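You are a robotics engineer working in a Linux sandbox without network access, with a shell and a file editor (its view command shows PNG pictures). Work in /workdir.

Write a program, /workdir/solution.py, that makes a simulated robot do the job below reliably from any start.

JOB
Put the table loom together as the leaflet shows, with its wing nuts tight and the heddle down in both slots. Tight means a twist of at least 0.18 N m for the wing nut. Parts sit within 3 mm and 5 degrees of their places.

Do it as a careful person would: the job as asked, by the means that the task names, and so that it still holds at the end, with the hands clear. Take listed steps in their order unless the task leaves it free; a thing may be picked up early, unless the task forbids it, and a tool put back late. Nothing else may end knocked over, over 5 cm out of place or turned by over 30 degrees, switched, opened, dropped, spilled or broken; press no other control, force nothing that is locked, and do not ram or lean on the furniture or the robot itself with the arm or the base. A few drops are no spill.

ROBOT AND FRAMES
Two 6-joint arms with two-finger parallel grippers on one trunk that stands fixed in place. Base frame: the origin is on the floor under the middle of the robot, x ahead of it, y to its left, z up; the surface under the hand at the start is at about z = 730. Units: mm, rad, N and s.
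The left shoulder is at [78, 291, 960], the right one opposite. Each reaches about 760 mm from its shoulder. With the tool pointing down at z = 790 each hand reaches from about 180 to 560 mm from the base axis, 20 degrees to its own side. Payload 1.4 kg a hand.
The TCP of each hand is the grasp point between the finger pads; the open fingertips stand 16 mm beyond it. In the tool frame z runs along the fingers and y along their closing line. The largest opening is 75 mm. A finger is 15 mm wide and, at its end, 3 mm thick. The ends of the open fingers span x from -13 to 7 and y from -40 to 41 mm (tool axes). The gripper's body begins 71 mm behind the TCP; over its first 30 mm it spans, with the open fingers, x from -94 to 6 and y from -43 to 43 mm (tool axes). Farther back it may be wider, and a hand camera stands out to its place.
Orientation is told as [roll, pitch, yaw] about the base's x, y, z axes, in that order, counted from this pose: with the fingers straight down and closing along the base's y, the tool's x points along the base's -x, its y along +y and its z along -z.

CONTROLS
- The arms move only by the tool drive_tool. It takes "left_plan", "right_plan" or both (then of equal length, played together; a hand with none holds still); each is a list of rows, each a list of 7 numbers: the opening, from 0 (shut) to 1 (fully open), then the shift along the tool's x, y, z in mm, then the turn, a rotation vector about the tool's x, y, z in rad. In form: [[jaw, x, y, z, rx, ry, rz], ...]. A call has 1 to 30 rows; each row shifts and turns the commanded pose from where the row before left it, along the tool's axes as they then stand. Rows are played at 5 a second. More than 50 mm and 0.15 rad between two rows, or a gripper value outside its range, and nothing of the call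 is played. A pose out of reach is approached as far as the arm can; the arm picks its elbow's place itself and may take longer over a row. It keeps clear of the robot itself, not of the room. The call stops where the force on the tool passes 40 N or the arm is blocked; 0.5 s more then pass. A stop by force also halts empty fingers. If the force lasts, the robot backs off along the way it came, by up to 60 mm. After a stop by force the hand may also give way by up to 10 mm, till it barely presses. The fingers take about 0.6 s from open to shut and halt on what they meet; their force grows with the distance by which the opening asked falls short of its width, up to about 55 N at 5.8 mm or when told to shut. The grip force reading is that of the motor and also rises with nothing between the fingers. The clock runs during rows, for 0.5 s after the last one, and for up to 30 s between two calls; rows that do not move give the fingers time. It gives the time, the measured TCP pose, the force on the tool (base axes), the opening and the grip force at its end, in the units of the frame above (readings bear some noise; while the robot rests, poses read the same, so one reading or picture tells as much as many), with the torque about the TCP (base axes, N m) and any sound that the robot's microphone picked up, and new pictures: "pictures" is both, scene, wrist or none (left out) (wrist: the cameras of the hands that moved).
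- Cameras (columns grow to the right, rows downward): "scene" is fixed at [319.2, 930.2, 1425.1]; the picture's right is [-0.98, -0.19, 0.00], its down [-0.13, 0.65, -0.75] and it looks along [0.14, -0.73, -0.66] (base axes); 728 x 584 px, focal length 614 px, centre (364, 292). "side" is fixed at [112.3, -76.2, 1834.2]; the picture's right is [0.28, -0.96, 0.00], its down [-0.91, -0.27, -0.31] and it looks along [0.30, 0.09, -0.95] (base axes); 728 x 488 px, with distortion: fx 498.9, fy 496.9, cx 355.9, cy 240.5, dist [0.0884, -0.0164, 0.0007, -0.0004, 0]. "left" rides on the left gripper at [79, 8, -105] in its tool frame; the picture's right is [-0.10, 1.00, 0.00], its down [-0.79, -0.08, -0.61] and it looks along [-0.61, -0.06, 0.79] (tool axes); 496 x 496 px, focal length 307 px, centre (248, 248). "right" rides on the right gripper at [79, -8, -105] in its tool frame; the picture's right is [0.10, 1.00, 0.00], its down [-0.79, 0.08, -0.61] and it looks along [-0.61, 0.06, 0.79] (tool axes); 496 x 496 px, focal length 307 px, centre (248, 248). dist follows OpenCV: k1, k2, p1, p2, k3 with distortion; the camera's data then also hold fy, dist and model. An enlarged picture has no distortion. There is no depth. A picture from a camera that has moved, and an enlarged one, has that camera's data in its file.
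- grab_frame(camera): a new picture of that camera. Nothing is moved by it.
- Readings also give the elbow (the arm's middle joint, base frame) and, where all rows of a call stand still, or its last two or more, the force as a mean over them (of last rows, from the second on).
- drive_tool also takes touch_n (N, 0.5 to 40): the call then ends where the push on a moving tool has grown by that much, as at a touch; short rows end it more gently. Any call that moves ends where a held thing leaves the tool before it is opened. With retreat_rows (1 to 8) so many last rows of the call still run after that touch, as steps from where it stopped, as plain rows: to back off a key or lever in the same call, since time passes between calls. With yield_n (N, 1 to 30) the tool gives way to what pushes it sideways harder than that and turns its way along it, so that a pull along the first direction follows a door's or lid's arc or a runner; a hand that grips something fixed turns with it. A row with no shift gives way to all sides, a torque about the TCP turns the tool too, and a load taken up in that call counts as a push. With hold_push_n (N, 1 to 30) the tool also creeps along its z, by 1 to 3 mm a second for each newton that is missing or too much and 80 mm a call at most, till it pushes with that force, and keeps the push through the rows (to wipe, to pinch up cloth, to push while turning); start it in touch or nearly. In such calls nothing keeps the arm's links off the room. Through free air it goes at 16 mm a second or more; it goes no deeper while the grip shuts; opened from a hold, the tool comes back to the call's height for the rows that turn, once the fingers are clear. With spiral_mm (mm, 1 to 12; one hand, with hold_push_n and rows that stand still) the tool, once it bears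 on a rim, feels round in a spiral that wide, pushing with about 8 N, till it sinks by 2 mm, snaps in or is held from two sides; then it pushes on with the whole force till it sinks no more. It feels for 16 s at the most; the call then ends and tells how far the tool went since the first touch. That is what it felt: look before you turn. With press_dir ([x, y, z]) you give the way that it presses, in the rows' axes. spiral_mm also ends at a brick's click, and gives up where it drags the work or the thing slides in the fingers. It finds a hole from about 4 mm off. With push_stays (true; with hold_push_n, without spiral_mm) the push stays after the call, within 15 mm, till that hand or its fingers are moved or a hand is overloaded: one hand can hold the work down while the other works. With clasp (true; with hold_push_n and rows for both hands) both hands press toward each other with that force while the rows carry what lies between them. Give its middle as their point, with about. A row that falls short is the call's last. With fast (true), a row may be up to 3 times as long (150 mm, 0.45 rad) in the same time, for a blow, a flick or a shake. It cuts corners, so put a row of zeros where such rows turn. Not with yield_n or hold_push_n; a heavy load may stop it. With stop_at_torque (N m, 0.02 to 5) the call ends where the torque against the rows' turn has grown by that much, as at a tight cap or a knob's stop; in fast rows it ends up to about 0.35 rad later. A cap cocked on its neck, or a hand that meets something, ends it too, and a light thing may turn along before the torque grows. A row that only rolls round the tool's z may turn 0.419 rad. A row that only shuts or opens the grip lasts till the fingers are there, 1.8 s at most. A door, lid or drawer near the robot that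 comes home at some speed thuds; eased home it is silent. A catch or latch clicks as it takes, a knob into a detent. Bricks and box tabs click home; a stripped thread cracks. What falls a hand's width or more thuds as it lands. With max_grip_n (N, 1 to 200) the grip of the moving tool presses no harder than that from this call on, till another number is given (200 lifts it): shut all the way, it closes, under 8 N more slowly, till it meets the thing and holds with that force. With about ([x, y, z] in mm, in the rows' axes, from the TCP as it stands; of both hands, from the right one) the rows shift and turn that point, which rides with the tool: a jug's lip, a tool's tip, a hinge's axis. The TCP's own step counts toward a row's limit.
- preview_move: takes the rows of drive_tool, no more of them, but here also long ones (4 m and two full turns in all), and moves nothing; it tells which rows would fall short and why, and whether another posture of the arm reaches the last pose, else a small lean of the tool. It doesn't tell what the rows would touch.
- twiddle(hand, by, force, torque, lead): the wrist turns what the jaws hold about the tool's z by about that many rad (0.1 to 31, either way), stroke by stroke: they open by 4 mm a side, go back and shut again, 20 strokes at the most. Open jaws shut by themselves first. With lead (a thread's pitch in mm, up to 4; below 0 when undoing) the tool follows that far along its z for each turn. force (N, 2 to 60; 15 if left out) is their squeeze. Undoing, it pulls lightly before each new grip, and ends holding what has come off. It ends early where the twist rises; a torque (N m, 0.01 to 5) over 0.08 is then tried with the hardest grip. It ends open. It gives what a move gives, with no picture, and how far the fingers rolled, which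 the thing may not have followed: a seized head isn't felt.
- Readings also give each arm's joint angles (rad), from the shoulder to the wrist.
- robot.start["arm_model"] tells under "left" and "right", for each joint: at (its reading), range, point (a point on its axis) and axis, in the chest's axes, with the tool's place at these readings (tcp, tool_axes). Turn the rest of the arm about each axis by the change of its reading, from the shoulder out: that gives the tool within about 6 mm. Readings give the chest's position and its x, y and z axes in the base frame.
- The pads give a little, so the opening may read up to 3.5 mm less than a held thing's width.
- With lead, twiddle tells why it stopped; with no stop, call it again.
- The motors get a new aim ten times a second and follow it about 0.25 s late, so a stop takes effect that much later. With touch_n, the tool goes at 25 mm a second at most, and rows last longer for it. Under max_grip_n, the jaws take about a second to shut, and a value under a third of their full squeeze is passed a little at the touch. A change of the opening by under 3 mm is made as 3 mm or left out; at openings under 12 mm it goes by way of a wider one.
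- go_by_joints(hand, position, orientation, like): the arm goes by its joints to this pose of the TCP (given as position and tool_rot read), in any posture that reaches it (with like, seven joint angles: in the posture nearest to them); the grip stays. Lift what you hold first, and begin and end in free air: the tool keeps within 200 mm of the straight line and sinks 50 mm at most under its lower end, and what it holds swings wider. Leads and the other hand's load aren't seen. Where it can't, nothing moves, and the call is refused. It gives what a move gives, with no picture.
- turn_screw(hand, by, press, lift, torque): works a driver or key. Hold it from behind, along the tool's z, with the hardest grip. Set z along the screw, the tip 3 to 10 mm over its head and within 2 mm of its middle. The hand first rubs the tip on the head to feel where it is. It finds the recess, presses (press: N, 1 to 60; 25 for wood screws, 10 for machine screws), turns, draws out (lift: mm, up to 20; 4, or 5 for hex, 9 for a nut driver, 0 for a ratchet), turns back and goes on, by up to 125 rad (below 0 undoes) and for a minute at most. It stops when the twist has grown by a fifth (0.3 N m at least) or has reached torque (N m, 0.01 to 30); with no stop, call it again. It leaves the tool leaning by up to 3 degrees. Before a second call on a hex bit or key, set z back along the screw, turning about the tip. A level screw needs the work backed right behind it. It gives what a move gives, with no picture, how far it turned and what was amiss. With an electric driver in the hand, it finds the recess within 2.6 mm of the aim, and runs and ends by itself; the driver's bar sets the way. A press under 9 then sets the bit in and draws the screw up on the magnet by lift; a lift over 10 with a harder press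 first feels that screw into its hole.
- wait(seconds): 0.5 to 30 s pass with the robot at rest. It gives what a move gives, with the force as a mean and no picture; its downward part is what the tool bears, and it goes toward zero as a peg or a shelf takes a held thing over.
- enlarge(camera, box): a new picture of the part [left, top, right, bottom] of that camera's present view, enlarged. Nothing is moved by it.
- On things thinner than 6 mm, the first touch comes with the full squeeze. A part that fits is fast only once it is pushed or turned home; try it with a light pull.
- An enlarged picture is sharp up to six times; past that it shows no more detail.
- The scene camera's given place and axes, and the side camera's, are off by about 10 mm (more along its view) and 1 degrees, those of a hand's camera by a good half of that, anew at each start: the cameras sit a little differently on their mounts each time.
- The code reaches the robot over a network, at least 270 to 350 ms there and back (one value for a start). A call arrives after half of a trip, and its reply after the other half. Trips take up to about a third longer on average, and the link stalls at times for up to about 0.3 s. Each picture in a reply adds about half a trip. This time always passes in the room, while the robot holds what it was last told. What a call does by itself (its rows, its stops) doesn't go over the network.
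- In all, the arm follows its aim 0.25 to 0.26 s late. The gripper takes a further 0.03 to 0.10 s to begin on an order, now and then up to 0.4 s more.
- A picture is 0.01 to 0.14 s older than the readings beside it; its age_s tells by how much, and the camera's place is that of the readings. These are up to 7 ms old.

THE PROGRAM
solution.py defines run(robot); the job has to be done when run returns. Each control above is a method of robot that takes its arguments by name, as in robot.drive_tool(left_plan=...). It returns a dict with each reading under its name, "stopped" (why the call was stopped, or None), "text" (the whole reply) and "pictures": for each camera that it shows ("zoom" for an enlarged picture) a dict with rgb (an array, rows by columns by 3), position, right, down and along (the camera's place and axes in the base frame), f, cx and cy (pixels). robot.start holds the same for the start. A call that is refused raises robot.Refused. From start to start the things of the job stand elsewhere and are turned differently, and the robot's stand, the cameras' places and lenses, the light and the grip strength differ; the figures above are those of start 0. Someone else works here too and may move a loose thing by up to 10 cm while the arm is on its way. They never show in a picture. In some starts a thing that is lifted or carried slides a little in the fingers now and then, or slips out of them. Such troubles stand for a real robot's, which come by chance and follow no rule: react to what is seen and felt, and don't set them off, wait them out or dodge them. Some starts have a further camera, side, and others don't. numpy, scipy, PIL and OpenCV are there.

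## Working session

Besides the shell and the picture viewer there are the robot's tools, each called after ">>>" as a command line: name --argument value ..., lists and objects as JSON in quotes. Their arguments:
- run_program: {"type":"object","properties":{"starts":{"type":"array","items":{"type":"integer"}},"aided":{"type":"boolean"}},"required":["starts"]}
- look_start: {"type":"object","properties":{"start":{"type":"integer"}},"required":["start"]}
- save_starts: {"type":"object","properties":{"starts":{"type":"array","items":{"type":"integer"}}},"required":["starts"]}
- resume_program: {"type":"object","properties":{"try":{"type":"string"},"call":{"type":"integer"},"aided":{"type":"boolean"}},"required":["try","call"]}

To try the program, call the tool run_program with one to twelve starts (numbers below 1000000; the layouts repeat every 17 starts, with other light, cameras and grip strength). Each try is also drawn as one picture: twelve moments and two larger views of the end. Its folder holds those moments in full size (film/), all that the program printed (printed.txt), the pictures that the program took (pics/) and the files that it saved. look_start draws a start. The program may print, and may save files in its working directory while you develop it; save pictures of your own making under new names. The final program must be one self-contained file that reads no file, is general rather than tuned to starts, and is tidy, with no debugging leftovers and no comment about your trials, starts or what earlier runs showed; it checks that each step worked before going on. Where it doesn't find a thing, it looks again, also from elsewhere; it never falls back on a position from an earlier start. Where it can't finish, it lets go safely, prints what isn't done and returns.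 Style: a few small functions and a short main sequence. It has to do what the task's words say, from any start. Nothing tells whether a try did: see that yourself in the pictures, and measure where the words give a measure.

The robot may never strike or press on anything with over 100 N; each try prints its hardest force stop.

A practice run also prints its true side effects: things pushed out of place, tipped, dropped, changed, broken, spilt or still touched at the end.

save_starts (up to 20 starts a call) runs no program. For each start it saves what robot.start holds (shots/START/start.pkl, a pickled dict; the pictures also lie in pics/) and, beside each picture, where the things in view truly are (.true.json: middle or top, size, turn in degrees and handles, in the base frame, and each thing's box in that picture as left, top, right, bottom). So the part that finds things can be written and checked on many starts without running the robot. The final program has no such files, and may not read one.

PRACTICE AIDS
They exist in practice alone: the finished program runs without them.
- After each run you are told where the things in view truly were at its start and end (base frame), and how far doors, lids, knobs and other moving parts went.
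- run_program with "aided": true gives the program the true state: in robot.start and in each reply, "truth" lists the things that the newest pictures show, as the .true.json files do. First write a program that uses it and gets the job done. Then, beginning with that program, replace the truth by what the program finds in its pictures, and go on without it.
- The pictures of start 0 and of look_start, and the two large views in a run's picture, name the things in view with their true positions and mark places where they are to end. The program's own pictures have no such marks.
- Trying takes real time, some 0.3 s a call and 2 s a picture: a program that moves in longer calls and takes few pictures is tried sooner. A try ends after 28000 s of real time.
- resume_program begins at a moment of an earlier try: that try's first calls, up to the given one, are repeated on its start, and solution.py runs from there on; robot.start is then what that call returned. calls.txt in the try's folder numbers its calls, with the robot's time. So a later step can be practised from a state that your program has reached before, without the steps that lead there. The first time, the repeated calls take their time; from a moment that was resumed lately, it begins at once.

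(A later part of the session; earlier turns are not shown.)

```bash
cd /workdir; cat src/j_work.py src/k_nuts.py
```

```text
# ---------------------------------------------------------------- picking and placing

def inspect(bench, arm, part):
    """Measures a lying part from where the arm is."""
    others, view = bench.things(part), look(arm)
    ray = view.pose[:3, 3] - part.pose[:3, 3]
    spread = (6, 6, 0.1 if ray[2] > 0.6 * norm(ray) else 3, 0.001, 0.001, 0.25)
    starts = part.pose, match(part.kind, [view], part.pose, others)[0]
    T, quality, _ = max((fit([view], part.shape, X, spread, None, others, (8, 6, 4, 3, 2, 2)) for X in starts), key=lambda r: r[1])
    sharp = 0  #dbg
    if part.shape.radius < 60:
        view = look(arm, T, part.shape.radius + 15)
        T, sharp, _ = fit([view], part.shape, T, spread, None, others, (10, 8, 6, 4, 3, 2, 2, 1.5))
        quality = max(quality, sharp)
    note("inspect", part.kind, (T - part.pose)[:3, 3], 57.3 * wrap(yaw_of(T) - yaw_of(part.pose), PI), quality, sharp)  #dbg
    show(view, [(part.shape, T)], others)  #dbg
    if quality < 0.3:
        raise Trouble(f"the {part.kind} is not where it was")
    part.pose = nearest(part.kind, flat(T, T[2, 3]), part.pose)


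def stroke(arm, X, depth):
    """Rises, comes straight down on X and goes on by depth. Alike strokes meet alike friction."""
    here, top = arm.pose(arm.goal), reachable(arm, raised(X, 14))
    a, b = (reachable(arm, raised(T, max(top[2, 3], here[2, 3]) - T[2, 3])) for T in (here, top))
    path = arm.straight(here, a, 6) + arm.straight(a, b, 12) + arm.straight(b, top, 9) + [arm.joints(top)]
    arm.follow(path + arm.straight(top, X, 4) + arm.straight(X, raised(X, -depth), 3))


def pick(bench, plan):
    """Takes the part and lifts it."""
    arm, part, grasp, aim = plan.arm, plan.part, plan.grasp, np.zeros(3)
    GRASP[0] = plan.grasp.settled.pose; note("PLAN", part.kind, arm.side, part.pose[:2, 3].round(), plan.target[:3, 3].round(), plan.grasp.cost, plan.cost, "call", arm.robot.n, "t", time.time() % 10000)  #dbg
    part.pose, part.moves, arm.jaw = plan.source, part.moves + 1, 1.0
    if part.moves > 5:
        raise Trouble(f"the {part.kind} gets no nearer to its place")
    bench.travel(arm, reachable(arm, raised(part.pose @ grasp.pose, grasp.depth + 45)))
    inspect(bench, arm, part)
    arm.jaw, level = grasp.opening / 75, part.pose[2, 3]
    for _ in range(4):
        stroke(arm, frame(aim) @ raised(part.pose @ grasp.pose, grasp.depth), grasp.depth)
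        short = (arm.pose() - part.pose @ grasp.pose)[2, 3] - 1.5  # the table may stop the fingertips early
        part.pose = raised(part.pose, np.clip(short, 0, max(0, level + 6 - part.pose[2, 3])))
        inspect(bench, arm, part)
        miss = (part.pose @ grasp.pose - arm.pose())[:3, 3]
        note("at grasp", miss, arm.miss(), "F", arm.reply[arm.side + "_force"])  #dbg
        if norm(miss[:2]) < 1.8 + part.shape.radius / 50 and abs(miss[2]) < 3:
            break
        aim = np.clip(aim + 0.8 * (arm.miss() - aim), (-5, -5, 0), 5)
    if norm(miss) > 6:
        raise Trouble(f"the hand does not get at the {part.kind}")
    offset = shift(*(miss @ arm.pose()[:3, :3] * (1, 0, 1)))
    arm.grip(0, 200 if grasp.settled is grasp else 10)
    note("gripped", arm.gap, grasp.width)  #dbg
    bench.carried = plan, offset @ inv(grasp.pose)
    arm.move(reachable(arm, raised(part.pose @ grasp.pose, 35)), step=6)
    arm.grip(0)
    note("lifted", arm.gap)  #dbg
    settle(bench)


def settle(bench):
    """Tells by the finger gap whether the carried part is still there, and whether it has turned flat against the pads."""
    plan, held = bench.carried
    if plan.arm.gap < 3:
        raise Trouble(f"the {plan.part.kind} is not in the hand")
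    if plan.arm.gap < plan.grasp.settled.width + 0.3:
        held = held @ plan.grasp.pose @ inv(plan.grasp.settled.pose)
        plan.grasp, bench.carried = plan.grasp.settled, (plan, held)


def see_held(bench):
    """Measures the carried part in the hand. Gives the views and its pose in the tool frame."""
    settle(bench)
    (plan, held), arm = bench.carried, bench.busy
    part = plan.part
    views = [look(arm)]
    if part.shape.radius < 60:
        views.append(look(arm, arm.pose() @ held, part.shape.radius + 25))
    tool, spread = views[0].tool, (2, 0.7, 2, 0.015, 0.04, 0.2 if part.kind == "nut" else 0.015)
    T = tool @ held
    for reaches in (8, 6, 4, 3, 2), (4, 3, 2, 1.5), (3, 2, 1.5, 1.2):
        T, quality, _ = fit(views, part.shape, T, spread, tool @ inv(PINCH), reaches=reaches)
    note("   held", quality, untwist(inv(tool) @ T @ GRASP[0]) * DEG, arm.gap)  #dbg
    bench.carried = plan, inv(tool) @ T
    return views, inv(tool) @ T


def measure(bench):
    """The carried part's pose in the hand and the bed's pose, both as the hand camera sees them now."""
    before = bench.carried[1], bench.bed.pose  #dbg
    views, held = see_held(bench)
    shape, T = bench.carried[0].part.shape, views[0].tool @ held
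    bed = bench.locate(views, [(shape, T, 2.0)])
    show(views[-1], [(shape, T), (bench.loom, bed)], [(shape, T, 0.0)])  #dbg
    record(bench, views, before, held, bed)  #dbg
    return held, bed


def heights(part, T):
    """The heights of the part's two ends when it is at T."""
    return apply(T, np.outer(SIDES, (max(0, part.shape.skin[:, 0].max() - 17), 0, 0)))[:, 2]


def press_home(arm, part, held, place):
    """Slides a part down its bolts or pins; where it sticks, eases it and rocks it a little. Gives the height left."""
    for attempt in range(4):
        here = inv(place) @ arm.pose() @ held
        rock = twist(np.r_[0, 0, 0, np.cos(2.4 * attempt), np.sin(2.4 * attempt) / 2, 0] * 0.012 * attempt)
        over = place @ shift(*here[:2, 3] / 2, here[2, 3] + 4 * (attempt > 0), yaw_of(here) / 2) @ rock
        if attempt:
            arm.move(over @ inv(held), step=3)
        arm.move(raised(over, place[2, 3] - over[2, 3] - 6) @ inv(held), step=4, touch_n=14)
        left = heights(part, inv(place) @ arm.pose() @ held).max()
        note("home", attempt, untwist(inv(place) @ arm.pose() @ held) * DEG, "F", arm.reply[arm.side + "_force"], bool(arm.reply["stopped"]))  #dbg
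        if left < 3.5 + 1.5 * attempt:
            break
    return left


def engage(bench, arm, part, seat):
    """Lowers the carried part in strokes until its holes take the bolts or pins, and slides it home.

    Where it comes to rest on their tips instead, that height tells the camera's error of depth.
    """
    depth, small, rests, top = SEATS[part.kind][1], part.shape.radius < 60, [], -2.0
    gate = raised(seat, depth)
    bench.travel(arm, reachable(arm, raised(bench.bed.pose @ gate @ inv(bench.carried[1]) @ shift(35 * small), 60)))
    held, bed = measure(bench)
    aim = bed @ gate
    for attempt in range(18):
        stroke(arm, aim @ inv(held), 13)
        used, (held, bed) = held, measure(bench)
        tool = inv(bed @ gate) @ arm.pose()
        here, off = tool @ held, untwist(tool @ used)
        height = heights(part, here).max()
        note("stroke", part.kind, attempt, untwist(here) * DEG, heights(part, here), "F", arm.reply[arm.side + "_force"], "err", true_error(bench, bed))  #dbg
        if height < top - min(5.0, 0.6 * depth):
            centred = abs(here[0, 3]) < 1.2 + attempt / 10 if part.kind == "heddle" else norm(here[:2, 3]) < 5
            if centred and (part.kind == "nut" or press_home(arm, part, held, bed @ seat) < 0.4 * depth):
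                return
        elif height < 5:
            rests.append(height)
            top = sorted(rests)[len(rests) // 2]
        ray = here[:3, 3] - (tool @ arm.mount())[:3, 3]
        bias = ray[:2] / min(ray[2], -0.7 * norm(ray)) * top * small * bool(rests)
        x, y, turn = 0.7 * max(0, attempt - 1) ** 0.5 * np.cos(attempt * np.array([2.4, 2.4, 1.0]) - (0, PI / 2, 0))
        aim = aim @ shift(*((x * (part.kind != "heddle"), y) + bias - off[:2]), 0, turn / 250 - off[5])
    arm.move(raised(arm.pose(), 30), step=5)
    raise Trouble(f"the {part.kind} does not go on")


def let_go(bench, arm, opening):
    arm.move(raised(arm.pose(), -1), step=3)
    arm.grip(opening)
    bench.carried = None
    arm.move(reachable(arm, raised(arm.pose(), 45)), step=8)


def misfit(bench, views, part, seat):
    """The pose of a part relative to its seat, as the views show it."""
    bed, best = bench.locate(views, [(part.shape, bench.bed.pose @ seat, 2.0)]), (None, 0.25)
    for z in np.arange(0, SEATS[part.kind][1] + 5, 8):
        T, quality, _ = fit(views, part.shape, raised(bed @ seat, z), (2, 2, 2, 0.02, 0.02, 0.03), None,
                            bench.things(part), (6, 4, 3, 2, 1.5, 1.2))
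        best = max(best, (inv(bed @ seat) @ T, quality - 0.1 * (z > 0)), key=lambda r: r[1])
    note("misfit", part.kind, best[1], None if best[0] is None else untwist(best[0]) * DEG)  #dbg
    show(views[0], [(part.shape, bed @ seat @ (np.eye(4) if best[0] is None else best[0]))], bench.things(part))  #dbg
    if best[0] is None:
        raise Trouble(f"the {part.kind} is not in its place")
    return best[0]


def fit_in(bench, plan):
    """Carries out a plan whose target is a seat, and looks whether the part sits there."""
    arm, part, seat = plan.arm, plan.part, inv(bench.bed.pose) @ plan.target
    pick(bench, plan)
    engage(bench, arm, part, seat)
    let_go(bench, arm, plan.grasp.opening)
    if part.kind != "nut":
        arm.grip(75)
        off = misfit(bench, [look(arm)], part, seat)
        note("TRUE", arm.robot.near(bench.bed.pose @ seat, part.kind))  #dbg
        if part.kind in ("shuttle", "block", "heddle") and (heights(part, off).max() > 5 or abs(off[0, 3]) > 2.6):
            part.pose = flat(bench.bed.pose @ seat @ off, TABLE + (seat @ off)[2, 3])
            return
    bench.fix(part, seat)


def put_down(bench, target):
    """Sets the carried part on the table."""
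    arm, plan = bench.busy, bench.carried[0]
    bench.travel(arm, reachable(arm, raised(target @ inv(bench.carried[1]), 25)))
    views, held = see_held(bench)
    show(views[-1], [(plan.part.shape, arm.pose() @ held)])  #dbg
    target = target @ shift(yaw=yaw_of(inv(target) @ arm.pose() @ held))
    stroke(arm, raised(target @ inv(held), 3), 10)
    note("down", untwist(inv(target) @ arm.pose() @ held) * DEG, "F", arm.reply[arm.side + "_force"])  #dbg
    plan.part.pose = flat(arm.pose() @ held, target[2, 3])
    let_go(bench, arm, plan.grasp.opening)
    inspect(bench, arm, plan.part)
    plan.part.pose = flat(plan.part.pose, target[2, 3])
    note("TRUE", arm.robot.near(plan.part.pose, plan.part.kind))  #dbg


def relay(bench, part, seat, avoid=()):
    """Moves a part to a better place on the table."""
    plan = relay_plan(bench, part, seat, avoid)
    if plan is None:
        rake(bench, part)
    else:
        pick(bench, plan)
        put_down(bench, plan.target)


# ---------------------------------------------------------------- tightening

FORK, WIDE, HALF_TURN = 19.0, 48.0, PI + 0.15
FORK_SLANTS = [(0, 0), (0.12, 0), (0.24, 0), (0, -0.1), (0.2, 0.1), (0, -0.2), (0.2, 0.2), (0.1, -0.28)]  # tilt and lean
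TIGHT = 0.52  # as the wrist reads it; its friction makes up a part of that


class Fork:
    """A way to swing a hand half a turn about a bolt, with a fingertip on each side of the nut's hub."""

    def __init__(self, arm, bolt, tilt, lean):
        out = bolt - arm.chain.foot
        heading = np.arctan2(out[1], out[0])
        self.arm, self.bolt, self.tilt = arm, bolt, tilt
        self.lean = rot(lean * np.array([np.sin(heading), -np.cos(heading), 0] if lean > 0 else [0, -1, 0]))
        self.first, self.last = heading + HALF_TURN / 2, heading - HALF_TURN / 2
        self.slack = min(ease(arm, self.pose(h), 0) for h in np.linspace(self.first, self.last, 9))

    def pose(self, heading, gap=FORK):
        rise = (11 if gap else 8.5) + np.sqrt(1 - self.lean[2, 2] ** 2) * max(0, gap - FORK) / 2
        return frame(self.bolt + (0, 0, rise), self.lean) @ tool_pose((0, 0, 0), heading, self.tilt) @ PINCH

    def swing(self, end, gap, **options):
        """Sets the fingers to a gap and turns them to a heading. True if not stopped."""
        arm, middle = self.arm, (self.first + self.last) / 2
        start = middle + wrap(yaw_of(frame(R=self.lean.T) @ arm.pose(arm.goal) @ frame(R=DOWN)) - middle)
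        headings = [start] * (arm.jaw != gap / 75) + list(np.linspace(start, end, int(abs(end - start) / 0.22) + 2))
        arm.jaw = gap / 75
        return arm.follow([arm.joints(self.pose(h, gap)) for h in headings], swing=0.27, fast=True, **options)

    def wrench(self, start):
        """Shuts the fingers on the nut and turns it in small steps until it is tight. Gives the torque."""
        for heading in np.arange(start, self.last, -0.2):
            self.swing(heading, 0)
            torque = self.arm.reply[self.arm.side + "_wrist_torque"][2]
            if torque > 0.15: note("  step", 57.3 * (self.first - heading), torque, self.arm.gap, self.arm.miss())  #dbg
            if torque > TIGHT:
                break
        return torque


def best_fork(arms, bolt):
    """The most upright fork with ample slack, or else the one with the most."""
    forks = []
    for (tilt, lean), arm in product(FORK_SLANTS, sorted(arms, key=lambda arm: distance(arm, frame(bolt)))):
        forks.append(Fork(arm, bolt, tilt, lean))
        if forks[-1].slack > 0.14:
            break
    return max(forks, key=lambda fork: fork.slack)


def see_nut(bench, arm, nut):
    """Looks at a nut on its bolt. Gives the bolt's place, the nut's heading and its height above the beam."""
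    views = [look(arm)]
    bed, at = bench.locate(views), shift(*nut.seat[:2, 3], 68)
    starts = [bed @ nut.seat @ turn for turn in turns(16)[:8]]
    T, quality, _ = max((fit(views, nut.shape, X, (0.3, 0.3, 2, 0.001, 0.001, 0.3), reaches=(4, 3, 2, 1.5)) for X in starts),
                        key=lambda r: r[1])
    show(views[0], [(nut.shape, T), (bench.loom, bed)], [(nut.shape, T, 0.0)])  #dbg
    height = (inv(bed @ at) @ T)[2, 3]
    note("nut", quality, height, 57.3 * yaw_of(T))  #dbg
    if quality < 0.2:
        nut.seat = None
        raise Trouble("the nut is not on its bolt")
    nut.seat = at @ shift(z=np.clip(height, 0, 6), yaw=yaw_of(T) - yaw_of(bed))
    return (bed @ at)[:3, 3], yaw_of(T), height


def tighten(bench, nut):
    """Runs a nut down with the fingers as a fork around its wings, until the wrist feels it tight."""
    fork = best_fork(bench.arms, apply(bench.bed.pose, (*nut.seat[:2, 3], 68)))
    arm, snug, torque = fork.arm, False, 0.0
    note("TIGHTEN", arm.side, fork.tilt, np.arccos(fork.lean[2, 2]), fork.slack, "call", arm.robot.n)  #dbg
    arm.jaw = WIDE / 75
    bench.travel(arm, reachable(arm, raised(fork.pose(fork.first, WIDE), 35)))
    fork.bolt = see_nut(bench, arm, nut)[0]
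    stroke(arm, raised(fork.pose(fork.first, WIDE), 17), 17)
    for _ in range(30):
        arm.trim()
        fork.bolt, wings, height = see_nut(bench, arm, nut)
        if torque > TIGHT:
            break
        lag = wrap(wings - fork.first, PI)
        start = fork.first if abs(lag) < 0.7 else fork.first - (-0.2 - lag) % PI
        if start != fork.first:
            fork.swing(start, WIDE)
        if snug or height < 0.4:
            torque = fork.wrench(start)
        else:
            snug = not fork.swing(fork.last, FORK, stop_at_torque=0.2) and height < 1.5
        note(" turn", 57.3 * lag, arm.miss(), "T", arm.reply[arm.side + "_wrist_torque"][2], arm.gap, "t", time.time() % 10000, "call", arm.robot.n)  #dbg
        fork.swing(fork.first, WIDE)
    arm.move(reachable(arm, raised(arm.pose(), 40)), step=10)
    nut.tight = torque > TIGHT and height < 1.5
    if not nut.tight:
        raise Trouble("a nut does not run down tight")
```

```bash
cd /workdir; cat src/l_far.py src/m_main.py dev/save.py build.sh
```

```text
# ---------------------------------------------------------------- what lies too far

def rake(bench, part):
    """Draws a part that no grasp reaches nearer, with the shut fingertips pressed on its top."""
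    arm = min(bench.arms, key=lambda a: distance(a, part.pose))
    out = (part.pose[:3, 3] - arm.chain.foot) * (1, 1, 0) / distance(arm, part.pose)
    top = {"nut": 10}.get(part.kind, part.shape.skin[:, 2].max())
    holds = (tool_pose(back * out + (0, 0, top), np.arctan2(out[1], out[0]), tilt) @ shift(z=-13, yaw=roll)
             for back, tilt, roll in product((3, -2, -7), np.arange(0.8, 1.3, 0.05), (1.95, -1.95)))
    hold = next((H for H in holds if ease(arm, frame(part.pose[:3, 3]) @ H, 5) > 0
                 and room(frame(part.pose[:3, 3]) @ H, 0, bench.things(part)) > 2.5), None)
    part.moves += 1
    if hold is None or part.moves > 5:
        raise Trouble(f"the {part.kind} is out of reach")
    note("RAKE", part.kind, arm.side, distance(arm, part.pose), hold[:3, 2], "call", arm.robot.n)  #dbg
    arm.jaw = 0.0
    bench.travel(arm, reachable(arm, raised(frame(part.pose[:3, 3]) @ hold, 45)))
    inspect(bench, arm, part)
    stroke(arm, reachable(arm, raised(frame(part.pose[:3, 3]) @ hold, 20)), 1)
    inspect(bench, arm, part)
    X = frame(part.pose[:3, 3]) @ hold
    stroke(arm, X, 8)
    arm.move(frame(-60 * out) @ raised(X, -8), step=3)
    part.pose = flat(frame((arm.pose() - X)[:3, 3]) @ part.pose)
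    arm.move(raised(arm.pose(), 35), step=6)
    inspect(bench, arm, part)
    part.pose = flat(part.pose)


def within_reach(bench, bed, slack):
    """Whether, with the bed at that pose, the long parts can be put in and the nuts turned."""
    places = [(kind, bed @ seat) for kind in ("beam", "rail", "shuttle") for seat in SEATS[kind][0]]
    return (all(any(service(arm, *place) > slack for arm in bench.arms) for place in places)
            and all(best_fork(bench.arms, apply(bed, (*at, 68))).slack > slack for at in BOLTS))


def tow(bench, at, way):
    """Hooks a finger behind a bolt and tows the bed that way."""
    def hook(heading, tilt):
        return tool_pose(apply(bench.bed.pose, (*at, 42)), np.arctan2(way[1], way[0]) + heading, tilt) @ shift(5)

    def worth(arm, *how):
        return min(ease(arm, frame(t * way) @ hook(*how), 0) for t in (0, 1.5)) + min(0, room(hook(*how), 12, things) - 8)

    things = bench.things(bench.bed)
    arm, *how = max(product(bench.arms, (PI / 2, -PI / 2), (0, 0.2, -0.2)), key=lambda w: worth(*w))
    note("TOW", at, way, arm.side, how, worth(arm, *how), "call", arm.robot.n)  #dbg
    arm.jaw = 40 / 75
    bench.travel(arm, reachable(arm, raised(hook(*how), 70)))
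    bench.locate([look(arm)])
    stroke(arm, raised(hook(*how), 20), 20)
    arm.grip(12)
    goal, aim = frame(way) @ hook(*how), np.zeros(3)
    for _ in range(4):
        arm.move(frame(aim) @ goal, step=5)
        note("towed", (goal - arm.pose())[:3, 3], "F", arm.reply[arm.side + "_force"])  #dbg
        aim = np.clip(aim + 0.8 * (goal - arm.pose())[:3, 3], -40, 40)
    let_go(bench, arm, 40)
    bench.set_bed(frame(way / 2) @ bench.bed.pose)
    arm.jaw = 1.0
    views = bench.circle_bed(arm, [(400, 0, 0)])
    bench.set_bed(fit(views, SHAPES["bed top"], bench.bed.pose, (20, 20, 1, 0.004, 0.004, 0.2), None, (), (30, 30, 24, 18, 12, 8), "pale")[0])
    bench.locate(views)
    note("bed now", bench.bed.pose[:2, 3], 57.3 * yaw_of(bench.bed.pose)); show(views[0], [(bench.loom, bench.bed.pose)])  #dbg


def bring_bed(bench):
    """If need be, tows the bed until a hand can swing about each of its bolts."""
    def sweep(goal):
        return [(bench.bed.shape, between(start, goal, t) @ shift(yaw=yaw)) for t, yaw in ((0.5, 0.1), (0.5, -0.1), (1, 0))]

    def in_way(goal):
        return [p for p in bench.loose() if any(clearance(*s, p.shape, p.pose) < 12 for s in sweep(goal))]

    start = bench.bed.pose
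    if bench.seated() or within_reach(bench, start, 0.07):
        return
    shifts = sorted(product(range(-120, 50, 10), range(-100, 101, 20)), key=norm)
    goals = list(islice((T for T in (shift(*s) @ start for s in shifts) if within_reach(bench, T, 0.13)), 8))
    if not goals:
        raise Trouble("the bed's bolts are out of reach")
    goal = min(goals, key=lambda T: norm((T - start)[:2, 3]) + sum(p.shape.radius for p in in_way(T)))
    note("bed goal", goal[:2, 3], [p.kind for p in in_way(goal)])  #dbg
    for part in in_way(goal):
        relay(bench, part, SEATS[part.kind][0][0], sweep(goal))
    for _ in range(8):
        ways = [apply(goal, (*at, 0)) - apply(bench.bed.pose, (*at, 0)) for at in BOLTS]
        at, way = max(zip(BOLTS, ways), key=lambda w: norm(w[1]) + w[1] @ bench.bed.pose[:3, :2] @ w[0] / 135)
        tow(bench, at, way * min(1, 40 / norm(way)))
        if within_reach(bench, bench.bed.pose, 0.08):
            return
    raise Trouble("the bed does not come near enough")


def clear_around(bench):
    """Moves away the nuts and blocks that the finished frame would wall in."""
    walls = [(SHAPES[kind], bench.bed.pose @ seat) for kind in ("rail", "beam", "nut") for seat in SEATS[kind][0]]
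    for part in bench.loose("nut", "block"):
        if not bench.seated() and norm((part.pose - bench.bed.pose)[:2, 3]) < 250:
            if not any(take.has_room(bench, take.source, walls) for take in takes(bench, part, part.pose)):
                relay(bench, part, SEATS[part.kind][0][0], [(bench.bed.shape, shift(-40) @ bench.bed.pose)])


# ---------------------------------------------------------------- the job

def open_seats(bench, kind):
    return [s for s in SEATS[kind][0] if all(norm((s - p.seat)[:2, 3]) > 5 for p in bench.seated(kind))]


def install(bench, kind):
    """Brings one more part of a kind to its seat, or else nearer to it."""
    parts, seats = bench.loose(kind), open_seats(bench, kind)
    if not parts:
        raise Trouble(f"a {kind} is not found")
    plans = [[direct_plan(bench, part, part.pose, seat) for seat in seats] for part in parts]
    costs = np.array([[plan.cost if plan else 5 + norm((part.pose - bench.bed.pose @ seat)[:2, 3]) / 500
                       for seat, plan in zip(seats, row)] for part, row in zip(parts, plans)])
    i, j = min(zip(*linear_sum_assignment(costs)), key=lambda ij: costs[ij])
    if plans[i][j]:
        fit_in(bench, plans[i][j])
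    else:
        relay(bench, parts[i], seats[j])
    save(bench, f"bench{bench.arms[0].robot.n}.pkl")  #dbg


def assemble(bench):
    """Takes the leaflet's steps that are still open, in their order."""
    bring_bed(bench)
    clear_around(bench)
    for kind in SEATS:
        while True:
            for nut in bench.seated("nut"):
                if not nut.tight:
                    tighten(bench, nut)
                    save(bench, f"bench{bench.arms[0].robot.n}.pkl")  #dbg
            if not open_seats(bench, kind):
                break
            install(bench, kind)


def release(bench):
    """Frees the hand after a mishap: what it still holds is set down on bare table, the heddle in its stand."""
    arm = bench.busy
    if bench.carried and arm.gap > 3:
        plan = bench.carried[0]
        spots = [] if plan.part.kind == "heddle" else free_spots(bench, plan.part)
        with suppress(Trouble):
            put_down(bench, next(drop_spots(bench, plan, spots, arm), plan.source))
    if arm:
        let_go(bench, arm, arm.gap + 15)


def report(bench):
    missing = [f"{len(open_seats(bench, kind))} x {kind}" for kind in SEATS if open_seats(bench, kind)]
    missing += ["tightening a nut" for nut in bench.seated("nut") if not nut.tight]
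    print("Not done: " + ", ".join(missing) if missing else "The loom is put together.")


def run(robot):
    robot = Logged(robot)  #dbg
    bench = Bench(robot)
    for attempt in range(7):
        try:
            bench.explore(attempt)
            save(bench, f"bench{bench.arms[0].robot.n}.pkl")  #dbg
            assemble(bench)
            break
        except Trouble as trouble:
            note("TROUBLE", trouble, "call", robot.n, robot.all())  #dbg
            print(f"Looking again: {trouble}.")
            release(bench)
    for arm in bench.arms:
        with suppress(Trouble):
            bench.park(arm)
    report(bench)
    robot.grab_frame(camera="scene"); note("END", robot.all())  #dbg
def save(bench,name='bench.pkl'):
    def flatten(o): return {k:v for k,v in o.__dict__.items() if k not in('shape','chain','robot','reply','optics')}
    d=dict(arms=[dict(flatten(a),optics=dict(f=a.optics['f'])) for a in bench.arms],chains=[a.chain.__dict__ for a in bench.arms],parts=[flatten(p) for p in bench.parts],bed=flatten(bench.bed),busy=None if bench.busy is None else bench.arms.index(bench.busy),bare=None if bench.bare is None else np.packbits(bench.bare>0))
    pickle.dump(d,open(name,'wb'))
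def restore(robot,path):
    d=pickle.load(open(path,'rb')); b=Bench.__new__(Bench); b.arms=[]
    for fa,fc in zip(d['arms'],d['chains']):
        a=Arm.__new__(Arm); a.__dict__.update(fa); a.chain=Chain.__new__(Chain); a.chain.__dict__.update(fc); a.robot=robot; b.arms.append(a)
    def part(f):
        p=Part(f['kind'],f['pose']); p.__dict__.update(f); return p
    b.parts=[part(f) for f in d['parts']]; b.bed=part(d['bed']); b.busy=None if d['busy'] is None else b.arms[d['busy']]
    b.loom=b.bed.shape; b.carried=None
    b.bare=np.float32(np.unpackbits(d['bare'])[:GRID[...,0].size].reshape(GRID.shape[:2])) if d.get('bare') is not None else None
    for p in b.seated()[:1]: b.fix(p,p.seat)
    return b
class Logged:
    def __init__(s,r,n=0): s.r=r; s.start=r.start; s.Refused=r.Refused; s.n=n
    truth=()
    def short(s,t): return f"{t['name'].split()[-1]}{[round(v) for v in t['centre']]} {t['yaw']:.0f}/{t.get('tilt')}"
    def near(s,T,kind=''): return [s.short(t) for t in s.truth if norm(np.array(t['centre'][:2])-T[:2,3])<30 and t['name'].endswith(kind)]
    def all(s): return '; '.join(s.short(t) for t in s.truth)
    def __getattr__(s,name):
        f=getattr(s.r,name)
        def g(**k):
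            out=f(**k); s.n+=1
            if out.get('truth') and name=='grab_frame': t=out['truth']; s.truth=t['things'] if isinstance(t,dict) else t
            if name not in('grab_frame','enlarge'):
                extra=[l for l in out['text'].split('\n') if not l.startswith(('left_','right_','clock','chest','stopped')) and 'joints allow' not in l and 'out of reach' not in l]
                if extra: note('TEXT',s.n,extra)
                open('replies.txt','a').write(f"#{s.n} {name} {[(a,len(b) if a.endswith('plan') else b) for a,b in k.items()]}\n{out['text']}\n")
            return out
        return g
MID={'bed':39.5,'shuttle':8.5,'riser':7,'rail':16,'beam':11.5,'nut':9,'block':21,'heddle':34}
def true_error(bench,bed):
    """estimate minus truth of the held part's centre, in the true bed's axes; and true tilt"""
    plan,held=bench.carried; arm=plan.arm; k=plan.part.kind; T=arm.pose()@held; c=apply(T,(0,0,MID[k]))
    tb=[t for t in arm.robot.truth if t['name']=='loom bed']; tp=[t for t in arm.robot.truth if t['name'].endswith(k) and norm(np.array(t['centre'])-c)<30]
    if not tb or not tp: return None
    B=shift(*tb[0]['centre'][:2],730,yaw_of(bed)+wrap(np.radians(tb[0]['yaw'])-yaw_of(bed),PI))
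    return np.r_[apply(inv(bed),c)-apply(inv(B),tp[0]['centre']),tp[0]['tilt']].round(1)
def record(bench,views,before,held,bed):
    plan=bench.carried[0]; arm=plan.arm
    with open('measures.pkl','ab') as f:
        pickle.dump(dict(views=[(v.n,v.gap) for v in views],side=arm.side,kind=plan.part.kind,before=before,held=held,bed=bed,grasp=plan.grasp.pose,target=plan.target,
            seated=[(p.kind,p.seat) for p in bench.seated()],truth=arm.robot.truth,force=arm.reply[arm.side+'_force'],call=arm.robot.n),f)
#!/bin/bash
# build.sh main_file : sources + a main
cd /workdir; cat src/[a-y]_*.py "$@" > solution.py
```

```bash
cd /workdir; ./build.sh dev/save.py; python -c "import solution"
```

```text
(no output)
```

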